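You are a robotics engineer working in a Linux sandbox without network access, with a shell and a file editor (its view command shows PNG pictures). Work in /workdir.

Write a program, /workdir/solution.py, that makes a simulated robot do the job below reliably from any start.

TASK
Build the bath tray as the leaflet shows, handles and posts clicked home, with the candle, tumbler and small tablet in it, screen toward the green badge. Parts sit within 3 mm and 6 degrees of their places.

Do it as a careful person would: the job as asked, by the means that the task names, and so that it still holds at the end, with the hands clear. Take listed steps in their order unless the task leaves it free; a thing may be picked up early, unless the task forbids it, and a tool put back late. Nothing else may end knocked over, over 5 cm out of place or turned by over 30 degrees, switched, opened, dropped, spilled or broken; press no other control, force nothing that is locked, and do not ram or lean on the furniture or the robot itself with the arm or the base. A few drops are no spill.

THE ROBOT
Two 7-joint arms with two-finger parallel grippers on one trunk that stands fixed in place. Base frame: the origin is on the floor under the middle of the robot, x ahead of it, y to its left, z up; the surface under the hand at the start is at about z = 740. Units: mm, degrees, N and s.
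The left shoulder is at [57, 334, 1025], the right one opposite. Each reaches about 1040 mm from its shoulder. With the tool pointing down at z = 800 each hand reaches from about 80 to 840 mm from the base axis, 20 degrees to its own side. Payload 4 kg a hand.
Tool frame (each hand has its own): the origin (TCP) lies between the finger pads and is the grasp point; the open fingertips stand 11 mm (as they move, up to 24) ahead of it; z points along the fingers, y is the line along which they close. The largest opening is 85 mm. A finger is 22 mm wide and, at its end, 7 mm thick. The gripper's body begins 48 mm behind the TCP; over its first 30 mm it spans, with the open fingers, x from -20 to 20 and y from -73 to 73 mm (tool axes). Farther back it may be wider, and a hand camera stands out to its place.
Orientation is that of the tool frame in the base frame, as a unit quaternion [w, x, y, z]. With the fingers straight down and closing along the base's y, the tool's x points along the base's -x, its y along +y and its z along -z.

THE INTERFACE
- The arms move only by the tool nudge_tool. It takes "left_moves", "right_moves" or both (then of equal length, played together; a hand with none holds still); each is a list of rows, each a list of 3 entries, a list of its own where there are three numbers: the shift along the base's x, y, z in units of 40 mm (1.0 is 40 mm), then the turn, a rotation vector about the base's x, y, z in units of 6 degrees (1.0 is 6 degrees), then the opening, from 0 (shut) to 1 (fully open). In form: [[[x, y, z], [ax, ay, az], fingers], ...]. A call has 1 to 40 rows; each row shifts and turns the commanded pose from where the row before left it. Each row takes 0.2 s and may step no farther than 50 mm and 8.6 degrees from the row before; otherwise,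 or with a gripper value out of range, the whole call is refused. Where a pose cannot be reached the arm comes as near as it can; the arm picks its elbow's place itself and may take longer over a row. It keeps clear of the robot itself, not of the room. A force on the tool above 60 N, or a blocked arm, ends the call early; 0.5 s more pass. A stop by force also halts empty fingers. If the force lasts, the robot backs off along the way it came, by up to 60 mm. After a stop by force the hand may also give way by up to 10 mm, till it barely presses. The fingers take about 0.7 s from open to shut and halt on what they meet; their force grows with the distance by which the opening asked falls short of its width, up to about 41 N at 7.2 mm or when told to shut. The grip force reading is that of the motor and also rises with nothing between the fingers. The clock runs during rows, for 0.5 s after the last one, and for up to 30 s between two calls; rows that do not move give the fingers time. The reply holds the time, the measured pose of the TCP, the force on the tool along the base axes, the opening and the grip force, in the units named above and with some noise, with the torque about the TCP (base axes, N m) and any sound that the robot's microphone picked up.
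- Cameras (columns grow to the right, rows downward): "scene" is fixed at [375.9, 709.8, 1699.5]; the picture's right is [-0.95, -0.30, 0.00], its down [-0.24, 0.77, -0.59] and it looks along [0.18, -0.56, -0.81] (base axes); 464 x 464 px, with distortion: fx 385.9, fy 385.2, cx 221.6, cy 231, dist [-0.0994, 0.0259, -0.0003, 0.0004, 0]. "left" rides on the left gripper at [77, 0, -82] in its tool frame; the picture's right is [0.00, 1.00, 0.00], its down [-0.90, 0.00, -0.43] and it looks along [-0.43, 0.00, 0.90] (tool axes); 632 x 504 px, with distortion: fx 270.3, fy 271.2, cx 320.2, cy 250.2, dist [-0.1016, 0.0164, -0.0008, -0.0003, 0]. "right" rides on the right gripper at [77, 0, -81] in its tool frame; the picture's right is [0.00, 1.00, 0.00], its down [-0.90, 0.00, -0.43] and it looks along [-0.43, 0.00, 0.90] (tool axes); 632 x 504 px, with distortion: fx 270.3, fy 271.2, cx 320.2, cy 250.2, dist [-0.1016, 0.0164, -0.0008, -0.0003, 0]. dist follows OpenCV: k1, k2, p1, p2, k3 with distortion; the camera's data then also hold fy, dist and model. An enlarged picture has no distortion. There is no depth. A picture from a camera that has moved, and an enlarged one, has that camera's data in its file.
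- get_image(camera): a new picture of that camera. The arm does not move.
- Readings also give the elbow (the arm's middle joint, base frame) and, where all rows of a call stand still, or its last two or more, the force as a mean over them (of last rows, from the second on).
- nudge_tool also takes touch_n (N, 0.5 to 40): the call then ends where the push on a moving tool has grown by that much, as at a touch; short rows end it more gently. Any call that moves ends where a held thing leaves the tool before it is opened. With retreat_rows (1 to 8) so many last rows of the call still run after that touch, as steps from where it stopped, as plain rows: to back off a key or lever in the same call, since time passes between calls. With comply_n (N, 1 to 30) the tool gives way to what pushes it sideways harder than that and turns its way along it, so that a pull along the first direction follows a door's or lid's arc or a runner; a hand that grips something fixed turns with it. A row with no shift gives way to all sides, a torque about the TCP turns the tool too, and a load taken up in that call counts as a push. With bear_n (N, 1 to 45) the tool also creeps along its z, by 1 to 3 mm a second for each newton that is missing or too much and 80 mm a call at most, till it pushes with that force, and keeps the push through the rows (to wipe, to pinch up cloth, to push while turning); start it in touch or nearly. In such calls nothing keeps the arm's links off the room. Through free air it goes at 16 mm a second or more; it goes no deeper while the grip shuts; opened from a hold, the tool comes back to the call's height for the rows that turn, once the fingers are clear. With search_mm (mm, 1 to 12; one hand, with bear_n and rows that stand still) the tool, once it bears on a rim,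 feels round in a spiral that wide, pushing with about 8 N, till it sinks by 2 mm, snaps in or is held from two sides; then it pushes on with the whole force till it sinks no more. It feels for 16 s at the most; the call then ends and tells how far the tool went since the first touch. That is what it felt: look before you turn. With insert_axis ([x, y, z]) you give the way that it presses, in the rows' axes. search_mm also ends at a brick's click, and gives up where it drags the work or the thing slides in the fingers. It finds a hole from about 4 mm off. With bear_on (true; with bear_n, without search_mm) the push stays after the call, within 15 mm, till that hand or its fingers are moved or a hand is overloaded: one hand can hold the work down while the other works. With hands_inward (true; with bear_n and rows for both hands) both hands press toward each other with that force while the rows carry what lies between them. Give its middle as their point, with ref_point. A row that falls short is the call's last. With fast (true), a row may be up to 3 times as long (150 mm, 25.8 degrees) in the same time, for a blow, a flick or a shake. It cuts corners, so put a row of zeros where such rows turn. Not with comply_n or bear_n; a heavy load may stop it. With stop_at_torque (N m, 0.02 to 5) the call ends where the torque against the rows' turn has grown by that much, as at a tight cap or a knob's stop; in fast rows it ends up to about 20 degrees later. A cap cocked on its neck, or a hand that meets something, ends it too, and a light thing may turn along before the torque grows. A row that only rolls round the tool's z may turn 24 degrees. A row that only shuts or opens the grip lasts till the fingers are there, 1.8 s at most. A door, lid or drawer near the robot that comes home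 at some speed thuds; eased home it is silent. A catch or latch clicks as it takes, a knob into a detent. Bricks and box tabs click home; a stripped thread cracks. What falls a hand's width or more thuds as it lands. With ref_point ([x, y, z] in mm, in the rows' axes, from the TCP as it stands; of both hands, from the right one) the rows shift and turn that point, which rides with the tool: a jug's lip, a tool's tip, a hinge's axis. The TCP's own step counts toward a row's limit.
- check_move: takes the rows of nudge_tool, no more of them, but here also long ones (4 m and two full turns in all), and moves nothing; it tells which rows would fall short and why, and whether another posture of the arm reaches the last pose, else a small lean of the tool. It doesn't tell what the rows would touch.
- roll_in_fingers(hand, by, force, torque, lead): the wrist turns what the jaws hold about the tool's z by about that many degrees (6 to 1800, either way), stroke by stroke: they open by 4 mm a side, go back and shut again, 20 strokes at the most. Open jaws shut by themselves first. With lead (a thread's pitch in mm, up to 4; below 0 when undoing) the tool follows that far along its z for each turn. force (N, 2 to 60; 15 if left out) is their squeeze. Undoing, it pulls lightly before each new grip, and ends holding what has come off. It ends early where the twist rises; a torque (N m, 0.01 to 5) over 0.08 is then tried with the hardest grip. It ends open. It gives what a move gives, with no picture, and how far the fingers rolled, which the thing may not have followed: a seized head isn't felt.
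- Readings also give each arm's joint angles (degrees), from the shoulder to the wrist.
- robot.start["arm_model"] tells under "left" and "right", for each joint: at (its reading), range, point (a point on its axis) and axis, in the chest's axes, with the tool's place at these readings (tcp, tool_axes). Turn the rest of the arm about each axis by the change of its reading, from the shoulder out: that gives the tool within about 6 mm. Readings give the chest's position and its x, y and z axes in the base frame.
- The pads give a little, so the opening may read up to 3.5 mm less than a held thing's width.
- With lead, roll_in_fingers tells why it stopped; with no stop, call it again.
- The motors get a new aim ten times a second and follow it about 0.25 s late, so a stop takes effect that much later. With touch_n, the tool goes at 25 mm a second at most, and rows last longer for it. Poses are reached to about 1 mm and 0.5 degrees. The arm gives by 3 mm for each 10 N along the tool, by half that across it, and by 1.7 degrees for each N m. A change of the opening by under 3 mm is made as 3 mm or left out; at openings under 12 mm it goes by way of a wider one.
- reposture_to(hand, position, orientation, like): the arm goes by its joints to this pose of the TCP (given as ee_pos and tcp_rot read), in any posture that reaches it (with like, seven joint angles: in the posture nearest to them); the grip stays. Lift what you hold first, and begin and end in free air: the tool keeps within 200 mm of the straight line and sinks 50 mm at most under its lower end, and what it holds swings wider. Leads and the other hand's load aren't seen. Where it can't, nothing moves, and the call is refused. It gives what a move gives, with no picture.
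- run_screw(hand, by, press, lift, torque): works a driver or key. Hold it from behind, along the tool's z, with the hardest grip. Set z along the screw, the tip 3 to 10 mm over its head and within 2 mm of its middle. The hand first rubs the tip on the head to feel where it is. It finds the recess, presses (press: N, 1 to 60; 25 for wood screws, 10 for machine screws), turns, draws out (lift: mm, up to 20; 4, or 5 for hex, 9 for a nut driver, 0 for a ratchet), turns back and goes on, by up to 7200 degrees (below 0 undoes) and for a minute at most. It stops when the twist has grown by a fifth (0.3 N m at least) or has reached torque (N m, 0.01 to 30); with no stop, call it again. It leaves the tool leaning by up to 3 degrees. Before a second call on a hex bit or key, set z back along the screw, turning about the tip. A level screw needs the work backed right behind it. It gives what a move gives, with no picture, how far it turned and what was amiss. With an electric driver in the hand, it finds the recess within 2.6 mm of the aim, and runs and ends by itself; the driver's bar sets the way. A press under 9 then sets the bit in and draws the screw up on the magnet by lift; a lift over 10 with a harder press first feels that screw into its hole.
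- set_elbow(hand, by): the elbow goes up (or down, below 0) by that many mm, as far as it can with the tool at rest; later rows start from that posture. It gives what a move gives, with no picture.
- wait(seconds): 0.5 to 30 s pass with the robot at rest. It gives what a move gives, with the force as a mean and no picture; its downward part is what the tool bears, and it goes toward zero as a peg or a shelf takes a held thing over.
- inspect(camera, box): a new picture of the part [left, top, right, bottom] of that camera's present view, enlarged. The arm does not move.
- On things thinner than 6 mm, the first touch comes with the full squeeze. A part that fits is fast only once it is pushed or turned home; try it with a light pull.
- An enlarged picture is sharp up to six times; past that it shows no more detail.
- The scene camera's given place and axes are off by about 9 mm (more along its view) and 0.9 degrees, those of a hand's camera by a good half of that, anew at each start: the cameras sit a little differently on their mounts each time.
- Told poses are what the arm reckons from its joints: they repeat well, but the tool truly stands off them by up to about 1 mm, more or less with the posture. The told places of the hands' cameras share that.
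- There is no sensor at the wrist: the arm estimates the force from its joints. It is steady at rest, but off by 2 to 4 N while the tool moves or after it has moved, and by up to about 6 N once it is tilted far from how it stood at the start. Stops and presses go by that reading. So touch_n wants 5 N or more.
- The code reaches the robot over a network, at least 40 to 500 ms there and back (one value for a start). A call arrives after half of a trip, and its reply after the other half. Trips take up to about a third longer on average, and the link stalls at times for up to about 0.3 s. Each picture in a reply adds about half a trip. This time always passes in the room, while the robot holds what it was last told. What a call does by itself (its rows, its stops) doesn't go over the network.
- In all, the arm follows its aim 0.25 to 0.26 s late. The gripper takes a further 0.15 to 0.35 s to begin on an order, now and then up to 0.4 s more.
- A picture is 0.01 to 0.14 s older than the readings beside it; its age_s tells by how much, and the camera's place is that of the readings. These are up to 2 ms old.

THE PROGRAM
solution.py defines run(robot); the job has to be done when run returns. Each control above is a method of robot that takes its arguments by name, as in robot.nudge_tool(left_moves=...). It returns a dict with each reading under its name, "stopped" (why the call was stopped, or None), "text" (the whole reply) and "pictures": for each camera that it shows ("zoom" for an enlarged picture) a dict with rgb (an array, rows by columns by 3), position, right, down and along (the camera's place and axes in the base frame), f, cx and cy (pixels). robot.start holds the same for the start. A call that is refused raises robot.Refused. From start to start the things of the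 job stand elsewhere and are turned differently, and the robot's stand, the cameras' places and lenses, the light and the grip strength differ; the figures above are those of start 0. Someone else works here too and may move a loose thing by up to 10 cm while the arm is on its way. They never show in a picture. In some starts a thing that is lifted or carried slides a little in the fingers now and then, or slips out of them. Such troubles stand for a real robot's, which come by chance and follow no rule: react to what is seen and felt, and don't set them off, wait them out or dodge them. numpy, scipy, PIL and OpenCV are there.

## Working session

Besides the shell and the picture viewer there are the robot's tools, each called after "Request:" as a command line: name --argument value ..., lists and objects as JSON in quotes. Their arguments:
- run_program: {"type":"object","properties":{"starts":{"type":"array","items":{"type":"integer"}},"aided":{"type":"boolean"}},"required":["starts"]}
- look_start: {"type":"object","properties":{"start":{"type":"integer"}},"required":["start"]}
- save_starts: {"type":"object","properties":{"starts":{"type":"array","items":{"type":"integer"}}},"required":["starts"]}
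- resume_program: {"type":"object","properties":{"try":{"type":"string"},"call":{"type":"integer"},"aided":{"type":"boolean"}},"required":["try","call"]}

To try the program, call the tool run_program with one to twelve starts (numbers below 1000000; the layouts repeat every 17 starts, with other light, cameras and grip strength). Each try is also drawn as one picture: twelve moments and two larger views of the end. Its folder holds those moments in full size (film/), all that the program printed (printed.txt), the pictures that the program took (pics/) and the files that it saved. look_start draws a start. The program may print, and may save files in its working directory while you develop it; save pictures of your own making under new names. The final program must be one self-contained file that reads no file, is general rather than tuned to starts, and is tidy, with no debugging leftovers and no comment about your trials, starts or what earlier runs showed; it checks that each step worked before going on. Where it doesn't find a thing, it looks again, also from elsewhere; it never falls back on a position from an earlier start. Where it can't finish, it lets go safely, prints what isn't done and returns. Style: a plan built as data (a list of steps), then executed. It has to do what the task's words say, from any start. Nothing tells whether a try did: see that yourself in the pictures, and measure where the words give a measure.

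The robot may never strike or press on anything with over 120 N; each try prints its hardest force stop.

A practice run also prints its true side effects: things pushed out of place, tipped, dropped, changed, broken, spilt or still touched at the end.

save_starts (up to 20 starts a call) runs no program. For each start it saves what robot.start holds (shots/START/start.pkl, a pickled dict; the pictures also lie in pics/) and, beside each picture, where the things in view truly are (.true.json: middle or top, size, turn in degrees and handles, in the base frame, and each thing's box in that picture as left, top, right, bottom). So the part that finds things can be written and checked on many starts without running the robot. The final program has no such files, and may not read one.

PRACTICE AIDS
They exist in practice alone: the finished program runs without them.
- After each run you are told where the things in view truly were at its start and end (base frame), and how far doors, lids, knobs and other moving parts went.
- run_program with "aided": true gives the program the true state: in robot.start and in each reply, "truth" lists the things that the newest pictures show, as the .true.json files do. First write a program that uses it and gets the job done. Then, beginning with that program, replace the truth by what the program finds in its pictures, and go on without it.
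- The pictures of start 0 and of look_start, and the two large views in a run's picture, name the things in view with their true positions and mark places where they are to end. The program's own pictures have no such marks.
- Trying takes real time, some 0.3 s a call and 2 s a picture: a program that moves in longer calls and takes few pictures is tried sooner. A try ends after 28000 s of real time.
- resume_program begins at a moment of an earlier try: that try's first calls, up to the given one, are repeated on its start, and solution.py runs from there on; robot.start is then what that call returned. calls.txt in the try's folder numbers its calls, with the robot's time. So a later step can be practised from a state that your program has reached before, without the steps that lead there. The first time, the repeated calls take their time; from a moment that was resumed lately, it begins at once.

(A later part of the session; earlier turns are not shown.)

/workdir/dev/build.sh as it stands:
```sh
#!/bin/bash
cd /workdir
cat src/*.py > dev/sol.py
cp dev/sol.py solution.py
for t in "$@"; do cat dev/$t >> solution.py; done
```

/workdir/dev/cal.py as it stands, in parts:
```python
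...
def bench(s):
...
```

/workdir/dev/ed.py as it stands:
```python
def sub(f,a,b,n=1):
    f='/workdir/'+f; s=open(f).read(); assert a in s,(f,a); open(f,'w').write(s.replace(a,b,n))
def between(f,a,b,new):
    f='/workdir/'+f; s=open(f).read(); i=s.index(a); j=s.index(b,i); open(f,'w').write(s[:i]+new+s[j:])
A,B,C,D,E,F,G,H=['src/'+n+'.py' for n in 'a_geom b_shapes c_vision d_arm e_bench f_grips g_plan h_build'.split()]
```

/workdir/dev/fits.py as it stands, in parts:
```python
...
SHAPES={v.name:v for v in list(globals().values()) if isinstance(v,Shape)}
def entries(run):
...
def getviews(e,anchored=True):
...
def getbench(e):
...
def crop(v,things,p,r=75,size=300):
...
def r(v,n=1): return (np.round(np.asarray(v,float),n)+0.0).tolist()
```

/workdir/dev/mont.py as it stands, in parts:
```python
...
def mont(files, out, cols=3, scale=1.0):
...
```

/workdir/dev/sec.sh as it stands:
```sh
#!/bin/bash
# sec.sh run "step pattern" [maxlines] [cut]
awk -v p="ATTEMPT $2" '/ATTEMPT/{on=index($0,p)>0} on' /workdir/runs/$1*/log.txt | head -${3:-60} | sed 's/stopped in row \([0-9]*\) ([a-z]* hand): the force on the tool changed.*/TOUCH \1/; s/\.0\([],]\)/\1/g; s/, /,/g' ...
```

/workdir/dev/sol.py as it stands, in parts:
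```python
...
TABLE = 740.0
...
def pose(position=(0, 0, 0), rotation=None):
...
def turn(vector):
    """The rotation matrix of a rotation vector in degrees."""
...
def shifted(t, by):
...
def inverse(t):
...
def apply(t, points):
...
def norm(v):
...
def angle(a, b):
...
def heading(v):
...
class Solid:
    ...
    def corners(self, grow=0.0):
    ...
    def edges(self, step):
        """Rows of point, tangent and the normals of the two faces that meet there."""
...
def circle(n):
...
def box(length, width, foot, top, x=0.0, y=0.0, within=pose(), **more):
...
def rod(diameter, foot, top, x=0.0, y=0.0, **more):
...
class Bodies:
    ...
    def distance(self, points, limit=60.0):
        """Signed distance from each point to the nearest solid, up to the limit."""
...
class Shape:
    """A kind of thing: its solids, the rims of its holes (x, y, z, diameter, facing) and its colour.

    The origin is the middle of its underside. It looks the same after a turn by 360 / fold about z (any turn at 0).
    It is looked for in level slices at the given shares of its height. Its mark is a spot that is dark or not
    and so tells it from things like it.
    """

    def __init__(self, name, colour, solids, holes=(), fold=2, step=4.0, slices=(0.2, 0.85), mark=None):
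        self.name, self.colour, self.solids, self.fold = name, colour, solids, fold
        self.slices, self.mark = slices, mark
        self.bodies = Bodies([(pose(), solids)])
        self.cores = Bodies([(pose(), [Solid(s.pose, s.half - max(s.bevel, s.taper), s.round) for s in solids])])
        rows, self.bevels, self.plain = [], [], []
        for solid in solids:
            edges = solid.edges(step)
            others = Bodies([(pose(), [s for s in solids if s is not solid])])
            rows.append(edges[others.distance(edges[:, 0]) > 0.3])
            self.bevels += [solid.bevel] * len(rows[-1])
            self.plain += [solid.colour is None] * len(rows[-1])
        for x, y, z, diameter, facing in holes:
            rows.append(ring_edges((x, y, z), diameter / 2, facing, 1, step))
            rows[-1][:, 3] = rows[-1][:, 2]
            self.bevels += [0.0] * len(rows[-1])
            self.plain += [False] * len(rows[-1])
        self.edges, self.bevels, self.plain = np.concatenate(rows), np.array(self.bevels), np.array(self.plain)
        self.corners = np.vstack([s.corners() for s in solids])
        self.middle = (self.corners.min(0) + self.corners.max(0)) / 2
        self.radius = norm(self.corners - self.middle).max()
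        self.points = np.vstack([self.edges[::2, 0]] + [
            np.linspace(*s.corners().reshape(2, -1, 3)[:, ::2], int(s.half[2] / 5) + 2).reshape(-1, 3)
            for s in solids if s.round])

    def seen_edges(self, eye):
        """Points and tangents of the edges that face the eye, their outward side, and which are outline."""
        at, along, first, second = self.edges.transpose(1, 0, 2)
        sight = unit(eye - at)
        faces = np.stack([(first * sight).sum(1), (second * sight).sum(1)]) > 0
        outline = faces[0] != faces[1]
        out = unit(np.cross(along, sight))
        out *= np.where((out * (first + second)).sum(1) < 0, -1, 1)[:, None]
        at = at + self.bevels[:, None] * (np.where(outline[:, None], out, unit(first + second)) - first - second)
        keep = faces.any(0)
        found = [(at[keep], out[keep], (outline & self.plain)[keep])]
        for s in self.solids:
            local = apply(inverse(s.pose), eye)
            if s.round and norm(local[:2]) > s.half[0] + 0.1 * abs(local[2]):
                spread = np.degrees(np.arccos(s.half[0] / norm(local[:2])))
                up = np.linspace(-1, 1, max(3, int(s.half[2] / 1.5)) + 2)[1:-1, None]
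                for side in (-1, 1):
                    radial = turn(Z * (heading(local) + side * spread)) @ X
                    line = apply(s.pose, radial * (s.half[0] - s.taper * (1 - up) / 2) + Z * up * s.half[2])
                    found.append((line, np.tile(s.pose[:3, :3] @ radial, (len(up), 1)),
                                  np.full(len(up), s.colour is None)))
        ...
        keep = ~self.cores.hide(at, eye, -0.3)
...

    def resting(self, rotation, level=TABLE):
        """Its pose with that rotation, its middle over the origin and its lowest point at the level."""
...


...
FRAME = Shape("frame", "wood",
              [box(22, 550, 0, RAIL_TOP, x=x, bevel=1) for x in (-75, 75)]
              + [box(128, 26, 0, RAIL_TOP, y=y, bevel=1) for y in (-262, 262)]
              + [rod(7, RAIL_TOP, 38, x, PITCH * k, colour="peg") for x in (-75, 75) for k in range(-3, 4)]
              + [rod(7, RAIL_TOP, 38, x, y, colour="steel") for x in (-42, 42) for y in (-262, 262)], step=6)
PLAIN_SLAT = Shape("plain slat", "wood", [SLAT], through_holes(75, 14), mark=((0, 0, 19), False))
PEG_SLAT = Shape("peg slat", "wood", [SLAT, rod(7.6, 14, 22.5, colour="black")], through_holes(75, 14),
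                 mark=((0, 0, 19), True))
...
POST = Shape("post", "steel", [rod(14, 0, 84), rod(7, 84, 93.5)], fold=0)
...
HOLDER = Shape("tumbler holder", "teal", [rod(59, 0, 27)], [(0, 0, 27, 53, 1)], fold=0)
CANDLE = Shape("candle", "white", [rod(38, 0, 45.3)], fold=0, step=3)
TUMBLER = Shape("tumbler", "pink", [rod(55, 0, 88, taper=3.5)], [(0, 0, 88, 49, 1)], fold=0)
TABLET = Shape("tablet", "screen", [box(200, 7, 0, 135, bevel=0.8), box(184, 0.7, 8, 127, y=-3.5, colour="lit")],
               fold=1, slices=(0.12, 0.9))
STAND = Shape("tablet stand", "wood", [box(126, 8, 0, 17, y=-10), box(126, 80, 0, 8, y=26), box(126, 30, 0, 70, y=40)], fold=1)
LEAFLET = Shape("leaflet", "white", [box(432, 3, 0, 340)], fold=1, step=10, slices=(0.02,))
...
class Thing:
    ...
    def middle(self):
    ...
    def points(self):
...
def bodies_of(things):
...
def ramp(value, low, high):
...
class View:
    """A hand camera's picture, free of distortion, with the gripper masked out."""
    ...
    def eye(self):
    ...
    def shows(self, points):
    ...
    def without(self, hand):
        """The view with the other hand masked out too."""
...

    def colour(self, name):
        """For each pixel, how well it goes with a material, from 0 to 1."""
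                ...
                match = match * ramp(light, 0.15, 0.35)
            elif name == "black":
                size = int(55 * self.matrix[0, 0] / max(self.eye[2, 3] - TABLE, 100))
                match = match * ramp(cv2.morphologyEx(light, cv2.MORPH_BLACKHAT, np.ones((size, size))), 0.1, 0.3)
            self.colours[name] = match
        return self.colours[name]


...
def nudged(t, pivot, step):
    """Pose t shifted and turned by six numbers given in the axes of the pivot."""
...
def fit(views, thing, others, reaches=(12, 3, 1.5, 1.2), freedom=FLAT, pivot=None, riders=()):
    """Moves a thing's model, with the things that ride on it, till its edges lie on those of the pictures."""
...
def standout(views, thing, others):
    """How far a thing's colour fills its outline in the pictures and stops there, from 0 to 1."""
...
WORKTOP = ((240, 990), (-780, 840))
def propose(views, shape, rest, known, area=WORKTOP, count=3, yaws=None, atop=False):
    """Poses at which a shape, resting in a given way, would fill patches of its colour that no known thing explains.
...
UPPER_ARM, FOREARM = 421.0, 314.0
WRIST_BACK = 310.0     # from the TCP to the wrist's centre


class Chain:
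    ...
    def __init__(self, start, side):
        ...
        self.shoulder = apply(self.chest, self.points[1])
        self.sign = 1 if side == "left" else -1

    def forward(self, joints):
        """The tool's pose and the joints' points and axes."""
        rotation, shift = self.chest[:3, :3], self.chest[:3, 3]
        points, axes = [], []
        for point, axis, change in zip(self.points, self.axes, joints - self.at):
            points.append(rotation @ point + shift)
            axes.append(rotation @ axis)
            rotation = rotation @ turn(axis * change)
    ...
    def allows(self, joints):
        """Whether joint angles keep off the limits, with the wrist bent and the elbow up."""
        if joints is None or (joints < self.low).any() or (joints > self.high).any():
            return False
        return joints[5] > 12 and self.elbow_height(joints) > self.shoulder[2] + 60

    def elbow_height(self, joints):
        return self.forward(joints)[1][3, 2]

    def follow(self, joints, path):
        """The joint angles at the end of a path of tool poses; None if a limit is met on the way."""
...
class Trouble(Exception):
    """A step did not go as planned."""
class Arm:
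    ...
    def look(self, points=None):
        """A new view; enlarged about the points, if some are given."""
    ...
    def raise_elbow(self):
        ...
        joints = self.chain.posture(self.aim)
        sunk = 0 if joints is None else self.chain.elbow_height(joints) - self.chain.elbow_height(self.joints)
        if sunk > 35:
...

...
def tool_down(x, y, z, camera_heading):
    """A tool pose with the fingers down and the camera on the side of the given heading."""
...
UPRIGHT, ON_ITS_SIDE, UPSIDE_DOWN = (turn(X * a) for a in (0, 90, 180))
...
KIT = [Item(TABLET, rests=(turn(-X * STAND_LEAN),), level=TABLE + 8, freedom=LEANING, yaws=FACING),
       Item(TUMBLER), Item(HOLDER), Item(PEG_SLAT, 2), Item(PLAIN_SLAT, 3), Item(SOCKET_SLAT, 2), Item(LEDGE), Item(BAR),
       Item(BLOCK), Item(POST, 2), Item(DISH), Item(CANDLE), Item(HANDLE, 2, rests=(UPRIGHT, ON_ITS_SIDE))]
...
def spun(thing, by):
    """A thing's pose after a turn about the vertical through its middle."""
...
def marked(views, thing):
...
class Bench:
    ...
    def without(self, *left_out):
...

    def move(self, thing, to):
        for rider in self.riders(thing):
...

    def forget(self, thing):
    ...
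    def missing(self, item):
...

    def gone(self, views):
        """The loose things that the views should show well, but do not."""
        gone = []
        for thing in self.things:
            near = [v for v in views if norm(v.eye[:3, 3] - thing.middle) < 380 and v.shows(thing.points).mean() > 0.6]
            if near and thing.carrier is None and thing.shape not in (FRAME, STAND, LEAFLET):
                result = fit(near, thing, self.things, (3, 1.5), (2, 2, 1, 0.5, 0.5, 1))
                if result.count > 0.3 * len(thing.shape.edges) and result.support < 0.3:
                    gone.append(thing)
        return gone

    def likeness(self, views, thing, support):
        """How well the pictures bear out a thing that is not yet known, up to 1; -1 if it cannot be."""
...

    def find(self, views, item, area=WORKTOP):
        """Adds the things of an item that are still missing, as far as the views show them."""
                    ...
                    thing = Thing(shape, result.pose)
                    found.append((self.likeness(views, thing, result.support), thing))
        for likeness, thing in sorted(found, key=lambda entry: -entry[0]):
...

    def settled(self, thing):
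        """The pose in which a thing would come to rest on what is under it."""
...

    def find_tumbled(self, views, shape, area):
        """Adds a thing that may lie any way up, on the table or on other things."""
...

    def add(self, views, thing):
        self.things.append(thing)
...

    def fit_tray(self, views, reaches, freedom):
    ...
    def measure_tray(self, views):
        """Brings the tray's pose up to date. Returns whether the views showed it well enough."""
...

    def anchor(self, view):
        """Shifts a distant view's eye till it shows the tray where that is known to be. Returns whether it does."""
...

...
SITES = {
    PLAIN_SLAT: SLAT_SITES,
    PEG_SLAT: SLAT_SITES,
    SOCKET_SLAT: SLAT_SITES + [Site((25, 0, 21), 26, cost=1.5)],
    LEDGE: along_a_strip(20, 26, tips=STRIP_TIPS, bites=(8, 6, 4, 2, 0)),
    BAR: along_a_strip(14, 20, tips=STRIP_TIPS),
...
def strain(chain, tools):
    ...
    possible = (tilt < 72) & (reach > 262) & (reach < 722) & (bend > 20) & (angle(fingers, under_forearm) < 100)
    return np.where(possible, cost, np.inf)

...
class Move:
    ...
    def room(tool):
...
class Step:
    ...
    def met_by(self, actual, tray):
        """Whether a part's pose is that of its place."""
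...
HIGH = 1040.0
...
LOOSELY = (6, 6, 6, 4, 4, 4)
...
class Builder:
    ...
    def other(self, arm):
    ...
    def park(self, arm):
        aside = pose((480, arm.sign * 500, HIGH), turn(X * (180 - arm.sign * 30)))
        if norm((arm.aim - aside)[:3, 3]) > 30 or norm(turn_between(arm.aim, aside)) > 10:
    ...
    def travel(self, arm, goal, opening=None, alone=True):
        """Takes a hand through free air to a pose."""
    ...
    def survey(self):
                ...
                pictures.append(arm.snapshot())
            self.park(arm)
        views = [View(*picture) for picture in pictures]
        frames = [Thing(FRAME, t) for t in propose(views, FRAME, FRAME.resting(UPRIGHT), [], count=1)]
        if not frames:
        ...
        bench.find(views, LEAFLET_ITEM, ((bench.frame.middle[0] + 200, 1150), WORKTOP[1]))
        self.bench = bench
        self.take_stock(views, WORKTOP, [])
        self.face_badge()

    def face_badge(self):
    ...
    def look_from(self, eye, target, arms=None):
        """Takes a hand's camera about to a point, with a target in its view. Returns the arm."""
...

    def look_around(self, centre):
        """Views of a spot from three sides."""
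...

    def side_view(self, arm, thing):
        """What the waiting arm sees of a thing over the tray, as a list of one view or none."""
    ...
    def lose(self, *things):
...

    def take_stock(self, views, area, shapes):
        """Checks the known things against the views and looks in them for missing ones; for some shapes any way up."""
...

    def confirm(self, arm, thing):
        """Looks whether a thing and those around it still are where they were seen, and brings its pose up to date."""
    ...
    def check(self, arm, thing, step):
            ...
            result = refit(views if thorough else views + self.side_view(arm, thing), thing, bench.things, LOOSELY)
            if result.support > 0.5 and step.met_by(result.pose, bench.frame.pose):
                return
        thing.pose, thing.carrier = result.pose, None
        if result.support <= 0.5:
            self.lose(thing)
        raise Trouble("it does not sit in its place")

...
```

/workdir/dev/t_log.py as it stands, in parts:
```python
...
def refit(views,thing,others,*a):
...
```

View /workdir/dev/m.png

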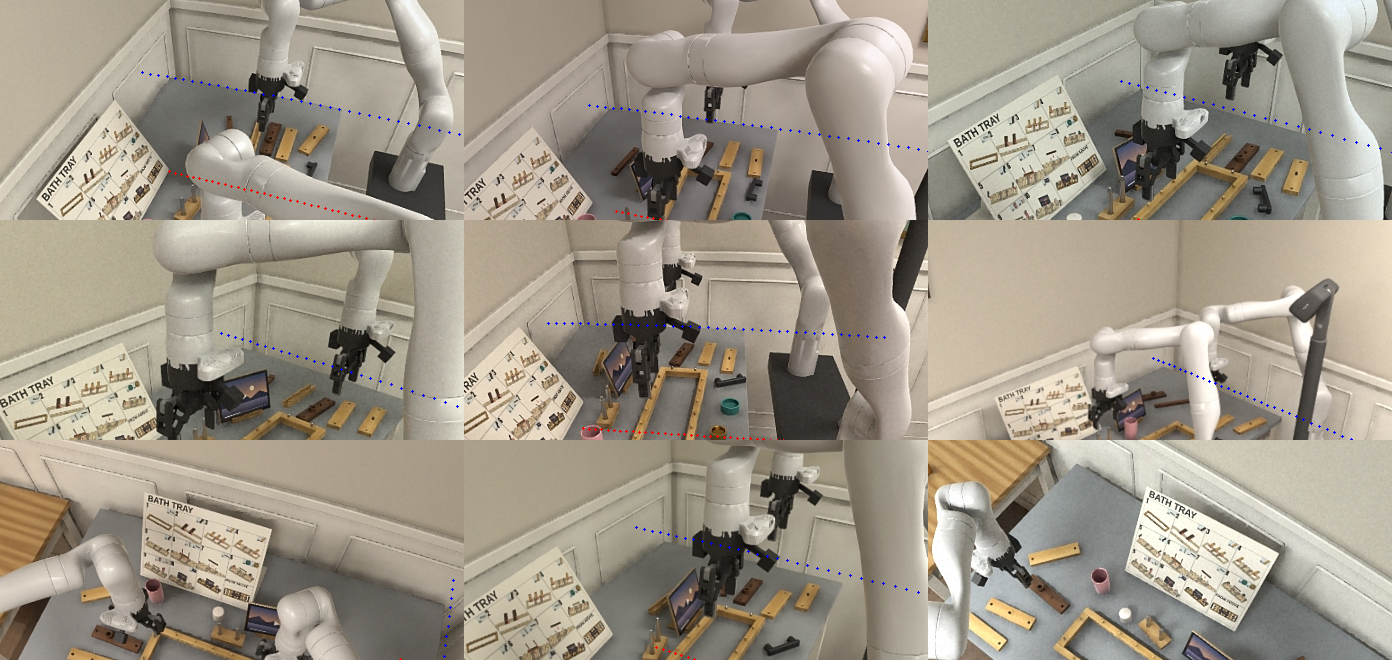

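```bash
cd /workdir/dev; cat > e1.py <<'E'
from ed import *
sub(D,'''        self.sign = 1 if side == "left" else -1

    def forward''','''        self.sign = 1 if side == "left" else -1
        self.midline = 0.0      # the y of the middle of the work

    def in_lane(self, points, spare=0.0):
        """Which points lie over the table, whose ends may stand by a wall, and clear of the other arm's waiting place."""
        aside = self.sign * (points[..., 1] - self.midline)
        return (aside > LANE[0] - spare) & (aside < LANE[1] + spare)

    def forward''')
sub(D,'''WRIST_BACK = 310.0     # from the TCP to the wrist's centre
''','''WRIST_BACK = 310.0     # from the TCP to the wrist's centre
LANE = (-300, 640)     # how far an arm goes from the middle of the work toward its own side
''')
sub(D,'''        """Whether joint angles keep off the limits, with the wrist bent and the elbow up."""
        if joints is None or (joints < self.low).any() or (joints > self.high).any():
            return False
        return joints[5] > 12 and self.elbow_height(joints) > self.shoulder[2] + 60

    def elbow_height(self, joints):
        return self.forward(joints)[1][3, 2]
''','''        """Whether joint angles keep off the limits, with the wrist bent and the elbow up."""
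        if joints is None or (joints < self.low).any() or (joints > self.high).any():
            return False
        elbow = self.elbow(joints)
        return joints[5] > 12 and elbow[2] > self.shoulder[2] + 60 and self.in_lane(elbow, 50)

    def elbow(self, joints):
        return self.forward(joints)[1][3]
''')
sub(D,"self.chain.elbow_height(joints) - self.chain.elbow_height(self.joints)","(self.chain.elbow(joints) - self.chain.elbow(self.joints))[2]")
sub(F,'''    return np.where(possible, cost, np.inf)''','''    return np.where(possible & chain.in_lane(wrist + chain.shoulder) & chain.in_lane(tools[..., :3, 3]), cost, np.inf)''')
sub(H,"aside = pose((480, arm.sign * 500, HIGH)","aside = pose((480, arm.chain.midline + arm.sign * 470, HIGH)")
sub(H,'''            self.park(arm)
        views = [View(*picture) for picture in pictures]
        frames''','''            self.travel(arm, tool_down(540, arm.sign * 500, HIGH, arm.sign * 90), alone=False)
        views = [View(*picture) for picture in pictures]
        frames''')
sub(H,'''        self.bench = bench
''','''        self.bench = bench
        for arm in self.arms:
            arm.chain.midline = bench.frame.middle[1]
''')
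E
python3 e1.py; grep -n elbow_height ../src/*.py *.py | grep -v '^sol.py' | grep -v '^e1.py'; ./build.sh t_log.py; ./sec.sh 016_start106 "socket slat (left)" 75 190
```

```text
[30 102] ATTEMPT socket slat (left)
[30 102] PICK left socket slat at [530,434,755] site (0,0,7.0) tilt 0 tip 0 gap 10 cost 0.9 to [503,80,769]
[31 106]   . r nud 20  [480.2,-500.2,1040.3] F [-2,0,1] w 85.1  
[32 111]   . l nud 17  [531,433.6,814.6] F [0,1,1] w 64.5  
[33 111]   fit confirm socket slat 1 sup 0.90 n 206 dbt 0.25 d [0.8,-0.9,0] r [-0,0,0] at [530.9,432.8,755] ERR [-0.1,-1.2,0] tilt 0
[34 112]   . l nud 1  [531.6,433.1,800.7] F [0,0,2] w 64.5  
[35 114]   . l nud 8 {'touch_n': 10} [531.2,433.2,764.6] F [1,1,1] w 64.5  
[36 116]   . l nud 5  [531.2,433.2,764.9] F [-0,0,2] w 44.0  
[37 118]   . l nud 3  [531.2,433.6,789.3] F [0,-0,0] w 44.0  
[37 118] INSERT 
[37 118] DEVDROP socket slat
[38 119]   . l nud 4  [529.3,406.1,889.2] F [1,0,1] w 44.0  
[39 120]   . l nud 3  [522.6,324.9,888.5] F [-0,2,2] w 49.9  heard: thud
[40 121]   . l nud 1  [522.6,324.7,888.6] F [-0,2,2] w 36.1  
[40 121] TROUBLE insert it slipped out of the fingers
[40 121] ATTEMPT socket slat (left)
[40 121] SEARCH 
[41 124]   . l nud 6  [566.1,279.5,951] F [1,1,1] w 85.1  
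[43 126]   . l nud 8  [446.4,344.4,950.9] F [-0,1,0] w 85.1  
[45 132]   . l nud 24  [461,310.7,950.2] F [0,0,1] w 85.1  
[46 132] TAKE_STOCK ['socket slat']
[46 132] TAKE_STOCK -> ['missing','last','socket slat',[520,363.3,754.2],[0.02,-0.17,-0.99]]
[46 132] PICK right socket slat at [520,363,754] site (40,0,7.0) tilt 28 tip 0 gap 10 cost 5.1 to [520,-15,878]
[47 147]   . l nud 14  [479.8,501,1039.7] F [-2,1,1] w 85.1  
[48 153]   . r nud 28  [510.2,295.2,827.8] F [-0,-0,2] w 64.5  
[49 153]   fit confirm socket slat 1 sup 1.00 n 138 dbt 0.31 d [0.6,0.7,0] r [0,-0,0] at [520.6,364.1,754.2] ERR [-0.4,-2.9,-15.8] tilt 10
[50 154]   . r nud 1  [512,302.4,814.9] F [0,1,1] w 64.5  
[51 156]   . r nud 8 {'touch_n': 10} [514.8,319.4,782.2] F [0,-0,1] w 64.0  
[52 159]   . r nud 5  [515.3,318.6,783] F [0,0,0] w 44.0  
[53 160]   . r nud 3  [515.1,318.7,806.9] F [-1,0,-0] w 44.0  
[53 160] HAND_OVER 
[54 167]   . r nud 34  [521.2,-23.4,925.6] F [-1,-1,0] w 44.0  
[55 167]   fit measure_load socket slat 1 sup 0.99 n 116 dbt 0.66 d [0.3,0.1,-0.1] r [0.1,-0.5,-0] at [521.5,0.5,877] ERR [0.5,16.5,2] tilt 94
[56 172]   . l nud 16  [521,91.4,941.7] F [-2,1,1] w 57.2  
[57 173]   . l nud 3  [521.6,54.3,916] F [0,2,2] w 57.2  
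[58 174]   . r nud 1  [521.1,-23.6,925.9] F [-1,-1,1] w 44.0  
[60 174]   fit measure_load socket slat 2 sup 0.58 n 263 dbt 0.51 d [-0.1,0.2,0] r [-0.1,-0.1,0] at [521.3,0.5,877.4] ERR [0.3,16.5,1.4] tilt 94
[61 175]   . l nud 1  [521,38.4,905.5] F [1,2,1] w 57.2  
[62 177]   . l nud 8 {'touch_n': 10} [521.2,8.4,885.5] F [-1,4,1] w 57.2  
[63 179]   . l nud 5  [520.7,8.6,885.7] F [-0,2,0] w 44.4  
[64 181]   . r nud 3  [521.1,-23.4,925.9] F [-2,0,3] w 57.2  
[65 182]   . r nud 5  [520.6,-65.1,954] F [-1,0,1] w 57.2  
[66 183]   . r nud 2  [520.1,-115.4,987.8] F [0,1,2] w 57.2  
[67 187]   . r nud 16  [480.1,-500.3,1038.5] F [-1,1,0] w 57.2  
[68 189]   . r set 0 {'by': 75} [480.1,-500.1,1038.7] F [-1,1,1] w 57.2  
[68 189] INSERT 
[69 194]   . l nud 21  [508.6,79.6,824.3] F [-1,2,2] w 44.4  
[71 194]   fit anchor frame 1 sup 0.78 n 564 dbt 0.61 d [1.7,0.8,-1.3] r [0,-0,0] at [501,13.8,758.3] ERR [1,-0.2,-0.7] tilt 0
[71 194]   fit measure_load socket slat 2 sup 0.73 n 356 dbt 0.18 d [-0.8,0,0.5] r [-0.7,-0.2,-0.1] at [500,80,816.2] ERR [-1,0,17.2] tilt 179
[72 196]   . l nud 3  [510.2,79.3,810.9] F [-0,2,2] w 44.4  
[74 196]   fit anchor frame 1 sup 0.79 n 516 dbt 0.60 d [1.8,0.6,-1.4] r [0,-0,0] at [500.9,13.7,758.2] ERR [0.9,-0.3,-0.8] tilt 0
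[74 196]   fit measure_load socket slat 2 sup 0.78 n 356 dbt 0.18 d [-0.4,-0.1,-0.4] r [-0.7,0.3,0.1] at [501.1,79.8,802.5] ERR [-0.9,-0.2,17.5] tilt 179
[75 197]   . l nud 1  [511.6,78.4,807.7] F [-0,2,2] w 44.4  
[76 198]   . l nud 1  [511.6,78.4,806.3] F [-0,1,2] w 44.4  
[77 201]   . l nud 12 {'touch_n': 10} [510.9,78.4,792.2] F [-1,3,11] w 44.4  
[79 201]   fit anchor frame 1 sup 0.76 n 512 dbt 0.63 d [1.9,0.5,-1.4] r [0,-0,0] at [501.1,13.4,758.2] ERR [1.1,-0.6,-0.8] tilt 0
[79 201]   fit measure_load socket slat 2 sup 0.75 n 354 dbt 0.17 d [0.2,0,0.2] r [-0.4,-0.1,0.1] at [502,79,784] ERR [-1,0,17] tilt 180
[80 202]   . l nud 1  [511,78.4,792.2] F [0,2,5] w 44.0  
[81 204]   . l nud 3  [510.9,78.6,791.4] F [0,1,2] w 59.2  
[82 205]   . l nud 4  [536.5,76.4,835.4] F [-0,0,3] w 59.2  
[82 205] CHECK 
[84 205]   fit anchor frame 1 sup 0.79 n 783 dbt 0.62 d [1.9,1.1,-1] r [-0,-0,-0] at [500.8,13.9,758.3] ERR [0.8,-0.1,-0.7] tilt 0
[84 205]   fit check socket slat 2 sup 0.75 n 440 dbt 0.18 d [-0.3,0,0.2] r [-0.5,-0,0.1] at [501.8,78.8,783.4] ERR [-1.2,-0.2,16.4] tilt 180
```

```bash
cd /workdir/dev; cat > t25.py <<'E'
from fits import *
import time
WAIST={'plain slat':7,'peg slat':7,'socket slat':7,'post':42}
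ims=[]
for run in ('016_start105','016_start106','016_start107'):
    for e in entries(run):
        if e['who']!='stock' or not e['shapes'] or e['shapes'][0] in('post','tablet','handle'): continue
        B=getbench(e); vs=getviews(e); sh=SHAPES[e['shapes'][0]]; item=[i for i in KIT if i.shape is sh][0]
        if not B.missing(item): continue
        B.measure_tray(vs); n=len(B.things); B.find(vs,item,e['area']); how='find'
        if len(B.things)==n: B.find_tumbled(vs,sh,e['area']); how='tumb'
        if len(B.things)==n: print(run[-3:],e['n'],sh.name,'none'); continue
        t=B.things[-1]; c=pose(Z*WAIST.get(sh.name,sh.middle[2])); out=[]
        for ax in (0*X,X,Y,Z):
            f=fit(vs,Thing(sh,t.pose@c@pose(rotation=turn(ax*180))@inverse(c)),B.things[:-1],(2.5,1.5,1.2),(1,1,1,1,1,1))
            out.append(f"{f.support:.2f}x{f.count}={f.count*(f.support-.5):.0f}"+('' if marked(vs,Thing(sh,f.pose)) else '!'))
        key=sh.name.split()[-1]; tr=min([x for x in e['truth'] if x['name'].split()[-1]==key],key=lambda x:norm(x['centre']-t.middle),default=None)
        print(run[-3:],e['n'],sh.name,how,'tilt',round(angle(t.pose[:3,2],Z)),'true',tr and (tr['tilt'],r(t.middle-tr['centre'],0)),*out)
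E
python3 t25.py
```

```text
106 46 socket slat tumb tilt 170 true (10, [-1.0, -4.0, -16.0]) 0.86x574=206 0.66x778=127! 0.78x778=221 0.86x574=206
106 193 peg slat tumb tilt 155 true (155, [0.0, 0.0, 1.0]) 0.89x574=224 0.79x640=188! 0.79x640=188! 0.89x574=224
106 612 grooved ledge find tilt 0 true (3, [0.0, 0.0, -4.0]) 0.92x764=321 0.80x486=144 0.80x486=144 0.92x764=321
106 773 tumbler holder find tilt 0 true (0, [0.0, 1.0, 0.0]) 0.85x361=126 0.92x238=100 0.92x238=100 0.84x361=122
106 811 votive dish find tilt 0 true (0, [-1.0, 0.0, 0.0]) 0.70x260=51 0.72x168=37 0.72x167=37 0.68x262=48
106 853 candle tumb tilt 93 true (90, [0.0, -1.0, 0.0]) 0.80x257=76 0.80x257=76 0.79x257=76 0.79x257=76
106 906 tumbler tumb tilt 89 true (89, [-1.0, 0.0, 1.0]) 0.86x245=87 0.32x353=-65 0.31x354=-67 0.84x245=84
```

```bash
cd /workdir/dev; cat > t26.py <<'E'
from fits import *
ims=[]
for e in entries('016_start106'):
    if e['who']=='stock' and e['n']==853:
        tr=[x for x in e['truth'] if 'candle' in x['name']][0]; print(tr)
        ims+=[crop(v,[],tr['centre'],45,220) for v in getviews(e)]
    if e['who']!='stock' and e['thing'][0]=='candle' and e['who'] in('confirm','check'):
        print(e['n'],e['who'],e['truth'] and (e['truth']['tilt'],e['truth']['centre']))
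        ims+=[crop(v,[],apply(e['result'],CANDLE.middle),45,220) for v in getviews(e)]
mont(ims,'m.png',7)
E
python3 t26.py
```

```text
840 confirm (0, [700.0, 329.0, 763.0])
{'name': 'votive candle', 'centre': [608.0, 335.0, 759.0], 'size': [38.0, 38.0, 46.0], 'yaw': -171.0, 'tilt': 90, 'foot_top_z': [734.0, 784.0]}
855 confirm (90, [608.0, 335.0, 759.0])
869 confirm (90, [572.0, 357.0, 759.0])
891 check (180, [509.0, 211.0, 818.0])
```

View /workdir/dev/m.png

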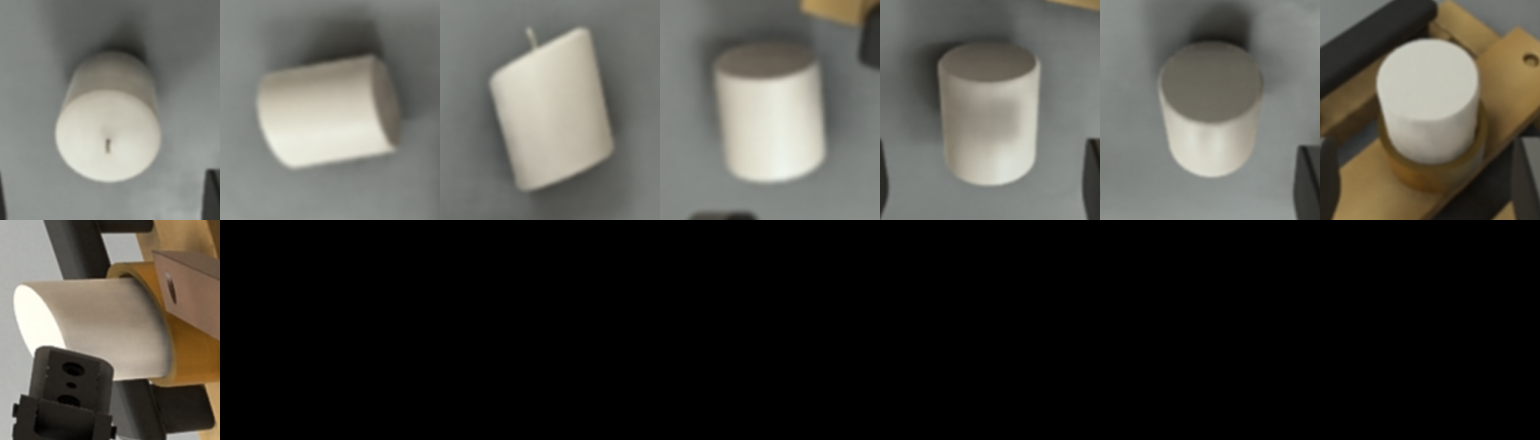

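```bash
cd /workdir/dev; cat > t27.py <<'E'
from fits import *
ims=[]
for run in ('016_start105','016_start106','016_start107'):
    for e in entries(run):
        if e['who']=='stock' and e['shapes']==['post']:
            c=np.r_[np.mean(e['area'],1),750]; print(run,e['n'],r(c,0),[(t['centre'],t['tilt']) for t in e['truth'] if 'post' in t['name']][:2])
            if len(ims)<6: ims+=[crop(v,[],c,170,460) for v in getviews(e)[:1]]
mont(ims,'m.png',3)
E
python3 t27.py
```

```text
016_start106 399 [559.0, 74.0, 750.0] []
016_start106 534 [610.0, 34.0, 750.0] []
016_start106 551 [525.0, 174.0, 750.0] []
016_start106 559 [400.0, 160.0, 750.0] []
```

```bash
cd /workdir/dev; cat > t27.py <<'E'
from fits import *
ims=[]
for e in entries('016_start106'):
    if e['who']=='stock' and e['shapes']==['post'] and e['n']<555:
        c=np.r_[np.mean(e['area'],1),750]
        ims+=[crop(v,[],c,190,400) for v in getviews(e)]
mont(ims[:6],'m.png',3)
E
python3 t27.py && echo ok
```

```text
ok
```

View /workdir/dev/m.png

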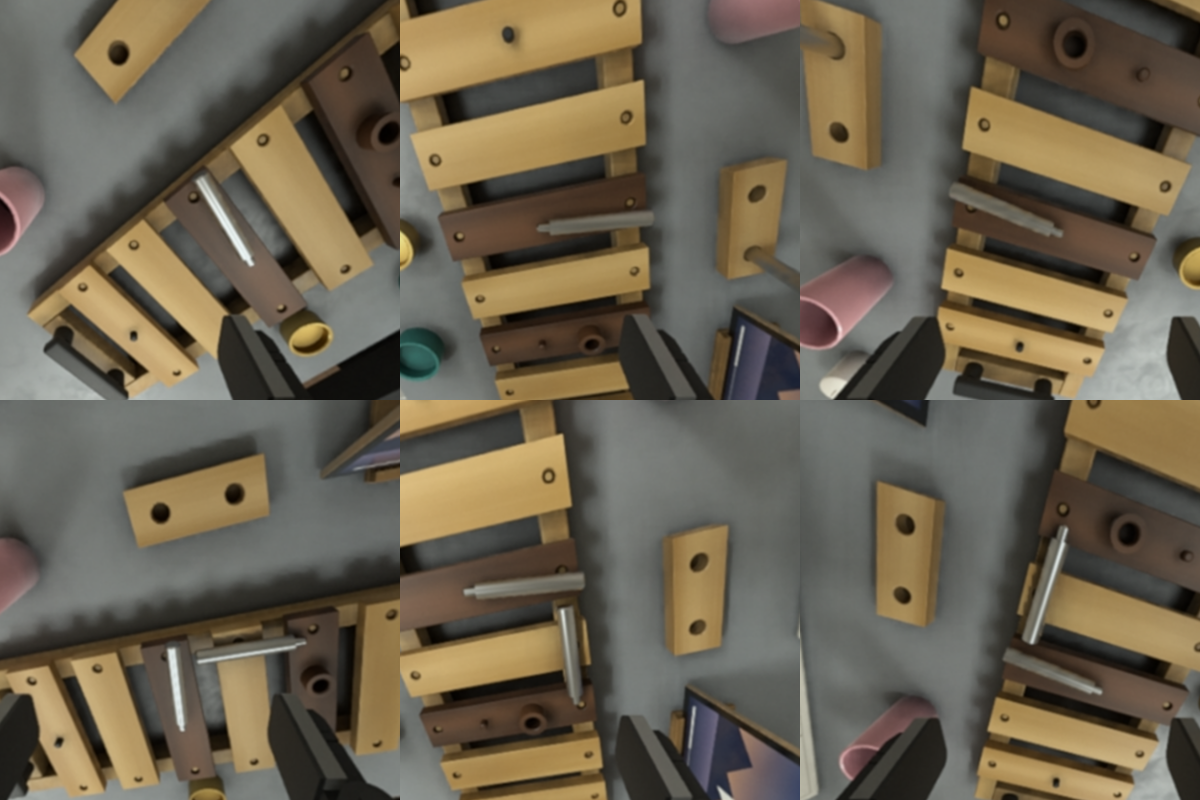

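```bash
cd /workdir/dev; cat > e2.py <<'E'
from ed import *
# trim, waist, flips
sub(B,'''    and so tells it from things like it.
    """

    def __init__(self, name, colour, solids, holes=(), fold=2, step=4.0, slices=(0.2, 0.85), mark=None):
        self.name, self.colour, self.solids, self.fold = name, colour, solids, fold
        self.slices, self.mark = slices, mark
''','''    and so tells it from things like it. Its trim shows, but has no bulk.
    """

    def __init__(self, name, colour, solids, holes=(), fold=2, step=4.0, slices=(0.2, 0.85), mark=None, trim=()):
        self.name, self.colour, self.solids, self.fold = name, colour, solids, fold
        self.slices, self.mark, self.drawn = slices, mark, [*solids, *trim]
''')
sub(B,"        for solid in solids:\n            edges = solid.edges(step)","        for solid in self.drawn:\n            edges = solid.edges(step)")
sub(B,"        for s in self.solids:\n            local = apply(inverse(s.pose), eye)","        for s in self.drawn:\n            local = apply(inverse(s.pose), eye)")
sub(B,'''    def resting(self, rotation''','''    def flips(self, t):
        """A pose, and those turned over or end for end in which the bulk of the shape takes the same room."""
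        bulk = np.vstack([s.corners() for s in self.solids if s.half.max() > self.radius / 3])
        centre = pose((bulk.min(0) + bulk.max(0)) / 2)
        return [nudged(t, t @ centre, np.r_[0, 0, 0, axis * 180]) for axis in (0 * X, X, Y, Z)]

    def resting(self, rotation''')
sub(B,'CANDLE = Shape("candle", "white", [rod(38, 0, 45.3)], fold=0, step=3)','CANDLE = Shape("candle", "white", [rod(38, 0, 45.3)], fold=0, step=3, trim=[rod(1.4, 45.3, 53, colour="wick")])')
sub(B,'''[box(200, 7, 0, 135, bevel=0.8), box(184, 0.7, 8, 127, y=-3.5, colour="lit")],
               fold=1, slices=(0.12, 0.9))''','''[box(200, 7, 0, 135, bevel=0.8)], fold=1, slices=(0.12, 0.9),
               trim=[box(184, 0.7, 8, 127, y=-3.5, colour="lit")])''')
# steel
sub(C,'''            elif name == "black":
                size = int(55 * self.matrix[0, 0] / max(self.eye[2, 3] - TABLE, 100))
                match = match * ramp(cv2.morphologyEx(light, cv2.MORPH_BLACKHAT, np.ones((size, size))), 0.1, 0.3)
''','''            elif name == "black":
                match = match * ramp(self.streaks(-light, 55), 0.1, 0.3)
            elif name == "steel":
                match = match * ramp(self.streaks(np.maximum(light + 0.45, 0) * match, 24), 0.08, 0.2)
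''')
sub(C,'''    def colour(self, name):''','''    def streaks(self, values, width):
        """How far the pixels' values rise above their surroundings in patches under a width (mm, on the table)."""
        size = int(width * self.matrix[0, 0] / max(self.eye[2, 3] - TABLE, 100))
        return cv2.morphologyEx(values, cv2.MORPH_TOPHAT, np.ones((size, size)))

    def colour(self, name):''')
# bench
between(E,'    def gone(self','    def likeness','''    def gone(self, views):
        """The things that the views should show well, but do not."""
        gone = []
        for thing in self.things:
            near = [v for v in views if norm(v.eye[:3, 3] - thing.middle) < 380 and v.shows(thing.points).mean() > 0.6]
            if near and thing.shape not in (FRAME, STAND, LEAFLET) and not (thing.shape is POST and thing.carrier):
                result = fit(near, thing, self.things, (3, 1.5), (2, 2, 1, 0.5, 0.5, 1))
                if result.count > 0.3 * len(thing.shape.edges) and result.support < 0.3:
                    gone += [thing] * int(standout(near, thing, self.like(thing)) < 0.3)
        return gone

''')
sub(E,'''    def move(self, thing, to):''','''    def like(self, thing):
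        return [t for t in self.things if t.shape.colour == thing.shape.colour]

    def move(self, thing, to):''')
between(E,'    def find_tumbled','    def add(','''    def tumbled(self, views, shape, area):
        """What may be things of a shape that lie any way up, on the table or on other things; the likeliest first."""
        found = []
        for rest in (UPRIGHT, ON_ITS_SIDE, UPSIDE_DOWN):
            guesses = [Thing(shape, t) for rise in (0, 20, 40)
                       for t in propose(views, shape, shape.resting(rest, TABLE + rise), self.things, area, 3, atop=True)]
            for guess, by in product(guesses, (0, 180)[:1 + (shape.fold == 1 or rest is ON_ITS_SIDE)]):
                thing = Thing(shape, self.settled(Thing(shape, spun(guess, by))))
                result = fit(views, thing, self.things, (20, 10, 5, 3, 1.5), (20, 20, 8, 10, 10, 15))
                thing.pose, support = result.pose, result.support * result.count / (result.count + 30)
                if support > 0.45 and self.possible(views, thing) and standout(views, thing, self.like(thing)) > 0.1:
                    found.append((support, thing))
        found = [thing for _, thing in sorted(found, key=lambda entry: -entry[0])]
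        return [t for k, t in enumerate(found) if all(norm(t.middle - other.middle) > 25 for other in found[:k])]

    def way_up(self, views, thing):
        """A thing's pose, or that turned over or end for end if more of its edges show so."""
        def evidence(flip):
            result = fit(views, Thing(thing.shape, flip), self.without(thing), (2.5, 1.5, 1.2), np.ones(6))
            return result.count * (result.support - 0.5) + 3 * flip[2, 2] + 100 * self.possible(views, replace(thing, pose=flip), thing)

        return max(thing.shape.flips(thing.pose), key=evidence)

''')
between(E,'    def likeness','    def find(self','''    def possible(self, views, thing, *left_out):
        """Whether a thing bears the right mark and has room where it is thought to be."""
        points = thing.points
        return (marked(views, thing) and points[:, 2].min() > TABLE - 5
                and bodies_of(self.without(*left_out)).distance(points).min() > -5)

''')
sub(E,"                    found.append((self.likeness(views, thing, result.support), thing))","                    if self.possible(views, thing):\n                        found.append((result.support * standout(views, thing, self.things), thing))")
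sub(E,'''    def anchor(self, view):''','''    def find_tray(self, views):
        """Looks for the tray all about where it was. Returns whether it is found."""
        was, found = self.frame.pose, []
        area, yaws = [(c - 130, c + 130) for c in was[:2, 3]], heading(was[:3, 0]) + np.arange(-45, 45, 1.5)
        area = [(low - FRAME.radius, high + FRAME.radius) for low, high in area]
        for guess in [was] + propose(views, FRAME, FRAME.resting(UPRIGHT), [], area, 5, yaws):
            self.move(self.frame, guess)
            found.append(self.fit_tray(views, (16, 10, 5, 2.5, 1.2), (10, 10, 1, 0.01, 0.01, 3)))
        best = max(filter(None, found), key=lambda result: result.support, default=None)
        self.move(self.frame, best.pose if best else was)
        return best is not None

    def anchor(self, view):''')
# builder
between(H,'    def look_around','    def side_view','''    def look_around(self, centre, points=None):
        """Views of a spot from three sides; enlarged about the points, if some are given."""
        arm = min(self.arms, key=lambda a: norm(a.chain.shoulder - centre) + norm(a.aim[:3, 3] - centre) / 4)
        centre = np.r_[centre[:2], TABLE]
        return [self.look_from(centre + side * 100 + Z * 290, centre, [arm]).look(points) for side in circle(3)]

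''')
between(H,'    def take_stock','    def confirm','''    def take_stock(self, views, area):
        """Checks the known things against the views, and looks in them for missing ones that rest as usual."""
        self.bench.measure_tray(views)
        self.lose(*self.bench.gone(views))
        for item in KIT:
            if item.shape is not POST:
                self.bench.find(views, item, area)

    def examine(self, thing):
        """Takes a closer look at a part that was found again: whether it is one, and which way up it lies."""
        views = self.look_around(thing.middle, thing.points)
        result = refit(views, thing, self.bench.things, LOOSELY)
        thing.pose = result.pose
        thing.pose = self.bench.way_up(views, thing)
        if result.support < 0.5:
            self.bench.forget(thing)

    def search(self, shape, centre=None):
        """Looks for the missing things of a shape: about where one was last seen, then all over the table."""
        bench, item = self.bench, next(item for item in KIT if item.shape is shape)
        spots = [np.array([x, bench.frame.middle[1] + y, TABLE]) for y in (450, 150, -150, -450) for x in (400, 700)]
        if centre is not None:
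            spots = [centre] + sorted(spots, key=lambda spot: norm(spot - centre))
        for spot in spots:
            if bench.missing(item) <= 0:
                return
            views, area, known = self.look_around(spot), [(c - 220, c + 220) for c in spot[:2]], bench.things[:]
            self.take_stock(views, area)
            for thing in bench.without(*known):
                if thing.shape in SITES and not thing.carrier:
                    self.examine(thing)
            for thing in bench.tumbled(views, shape, area)[:3] if bench.missing(item) else []:
                if bench.missing(item):
                    bench.things.append(thing)
                    self.examine(thing)

    def review(self):
        """Looks the whole tray over: where it stands, and whether all that was fitted is still on it."""
        views = [view for y in (170, -170) for view in self.look_around(apply(self.bench.frame.pose, Y * y))]
        if not self.bench.find_tray(views):
            raise Trouble("the tray is not to be seen")
        self.lose(*self.bench.gone(views))

''')
sub(H,"        self.take_stock(views, WORKTOP, [])","        self.take_stock(views, WORKTOP)")
sub(H,'''            if result.support > 0.5 and step.met_by(result.pose, bench.frame.pose):
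                return
        thing.pose, thing.carrier = result.pose, None
        if result.support <= 0.5:
            self.lose(thing)
''','''            seen = result.support > 0.5 and marked(views, Thing(thing.shape, result.pose))
            if seen and step.met_by(result.pose, bench.frame.pose):
                return
        thing.pose, thing.carrier = result.pose, None
        if not seen:
            self.lose(thing)
''')
E
python3 e2.py && ./build.sh t_log.py && cat > t28.py <<'E'
from fits import *
import time
rng=np.random.default_rng(1)
for run in ('016_start106',):
    for e in entries(run):
        if e['who']!='stock' or len(e['views'])>3: continue
        B=getbench(e); vs=getviews(e)
        if e['shapes']==['post']:
            t0=time.time(); c=B.tumbled(vs,POST,e['area']); print(e['n'],[(r(t.middle,0),round(standout(vs,t,B.like(t)),2)) for t in c],round(time.time()-t0))
        elif e['n'] in(46,193,612,853,906):
            B.measure_tray(vs); was=B.frame.pose; d=rng.uniform(-70,70,2); B.move(B.frame,shifted(spun(B.frame,rng.uniform(-15,15)),np.r_[d,0]))
            m=B.measure_tray(vs); err=r((B.frame.pose-was)[:2,3],0); t0=time.time(); ok=B.find_tray(vs); print(e['n'],'shift',r(d,0),'measure',m,err,'find',ok,r((B.frame.pose-was)[:3,3]),round(time.time()-t0))
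E
python3 t28.py
```

```text
46 shift [2.0, 63.0] measure False [2.0, 63.0] find True [0.0, 0.0, 0.0] 4
193 shift [63.0, -26.0] measure False [63.0, -26.0] find True [0.0, 0.0, 0.0] 2
399 [] 2
534 [([569.0, 2.0, 790.0], np.float64(0.81)), ([811.0, 244.0, 747.0], np.float64(0.51)), ([812.0, 274.0, 748.0], np.float64(0.45)), ([803.0, 193.0, 771.0], np.float64(0.25)), ([576.0, 40.0, 819.0], np.float64(0.42))] 3
551 [([571.0, 3.0, 799.0], np.float64(0.66))] 2
559 [] 2
612 shift [46.0, -13.0] measure False [46.0, -13.0] find True [0.0, 0.0, 0.0] 4
853 shift [-66.0, 35.0] measure False [-66.0, 35.0] find False [-66.1, 35.5, 0.0] 2
906 shift [-24.0, 40.0] measure False [-24.0, 40.0] find True [0.0, 0.0, 0.0] 3
```

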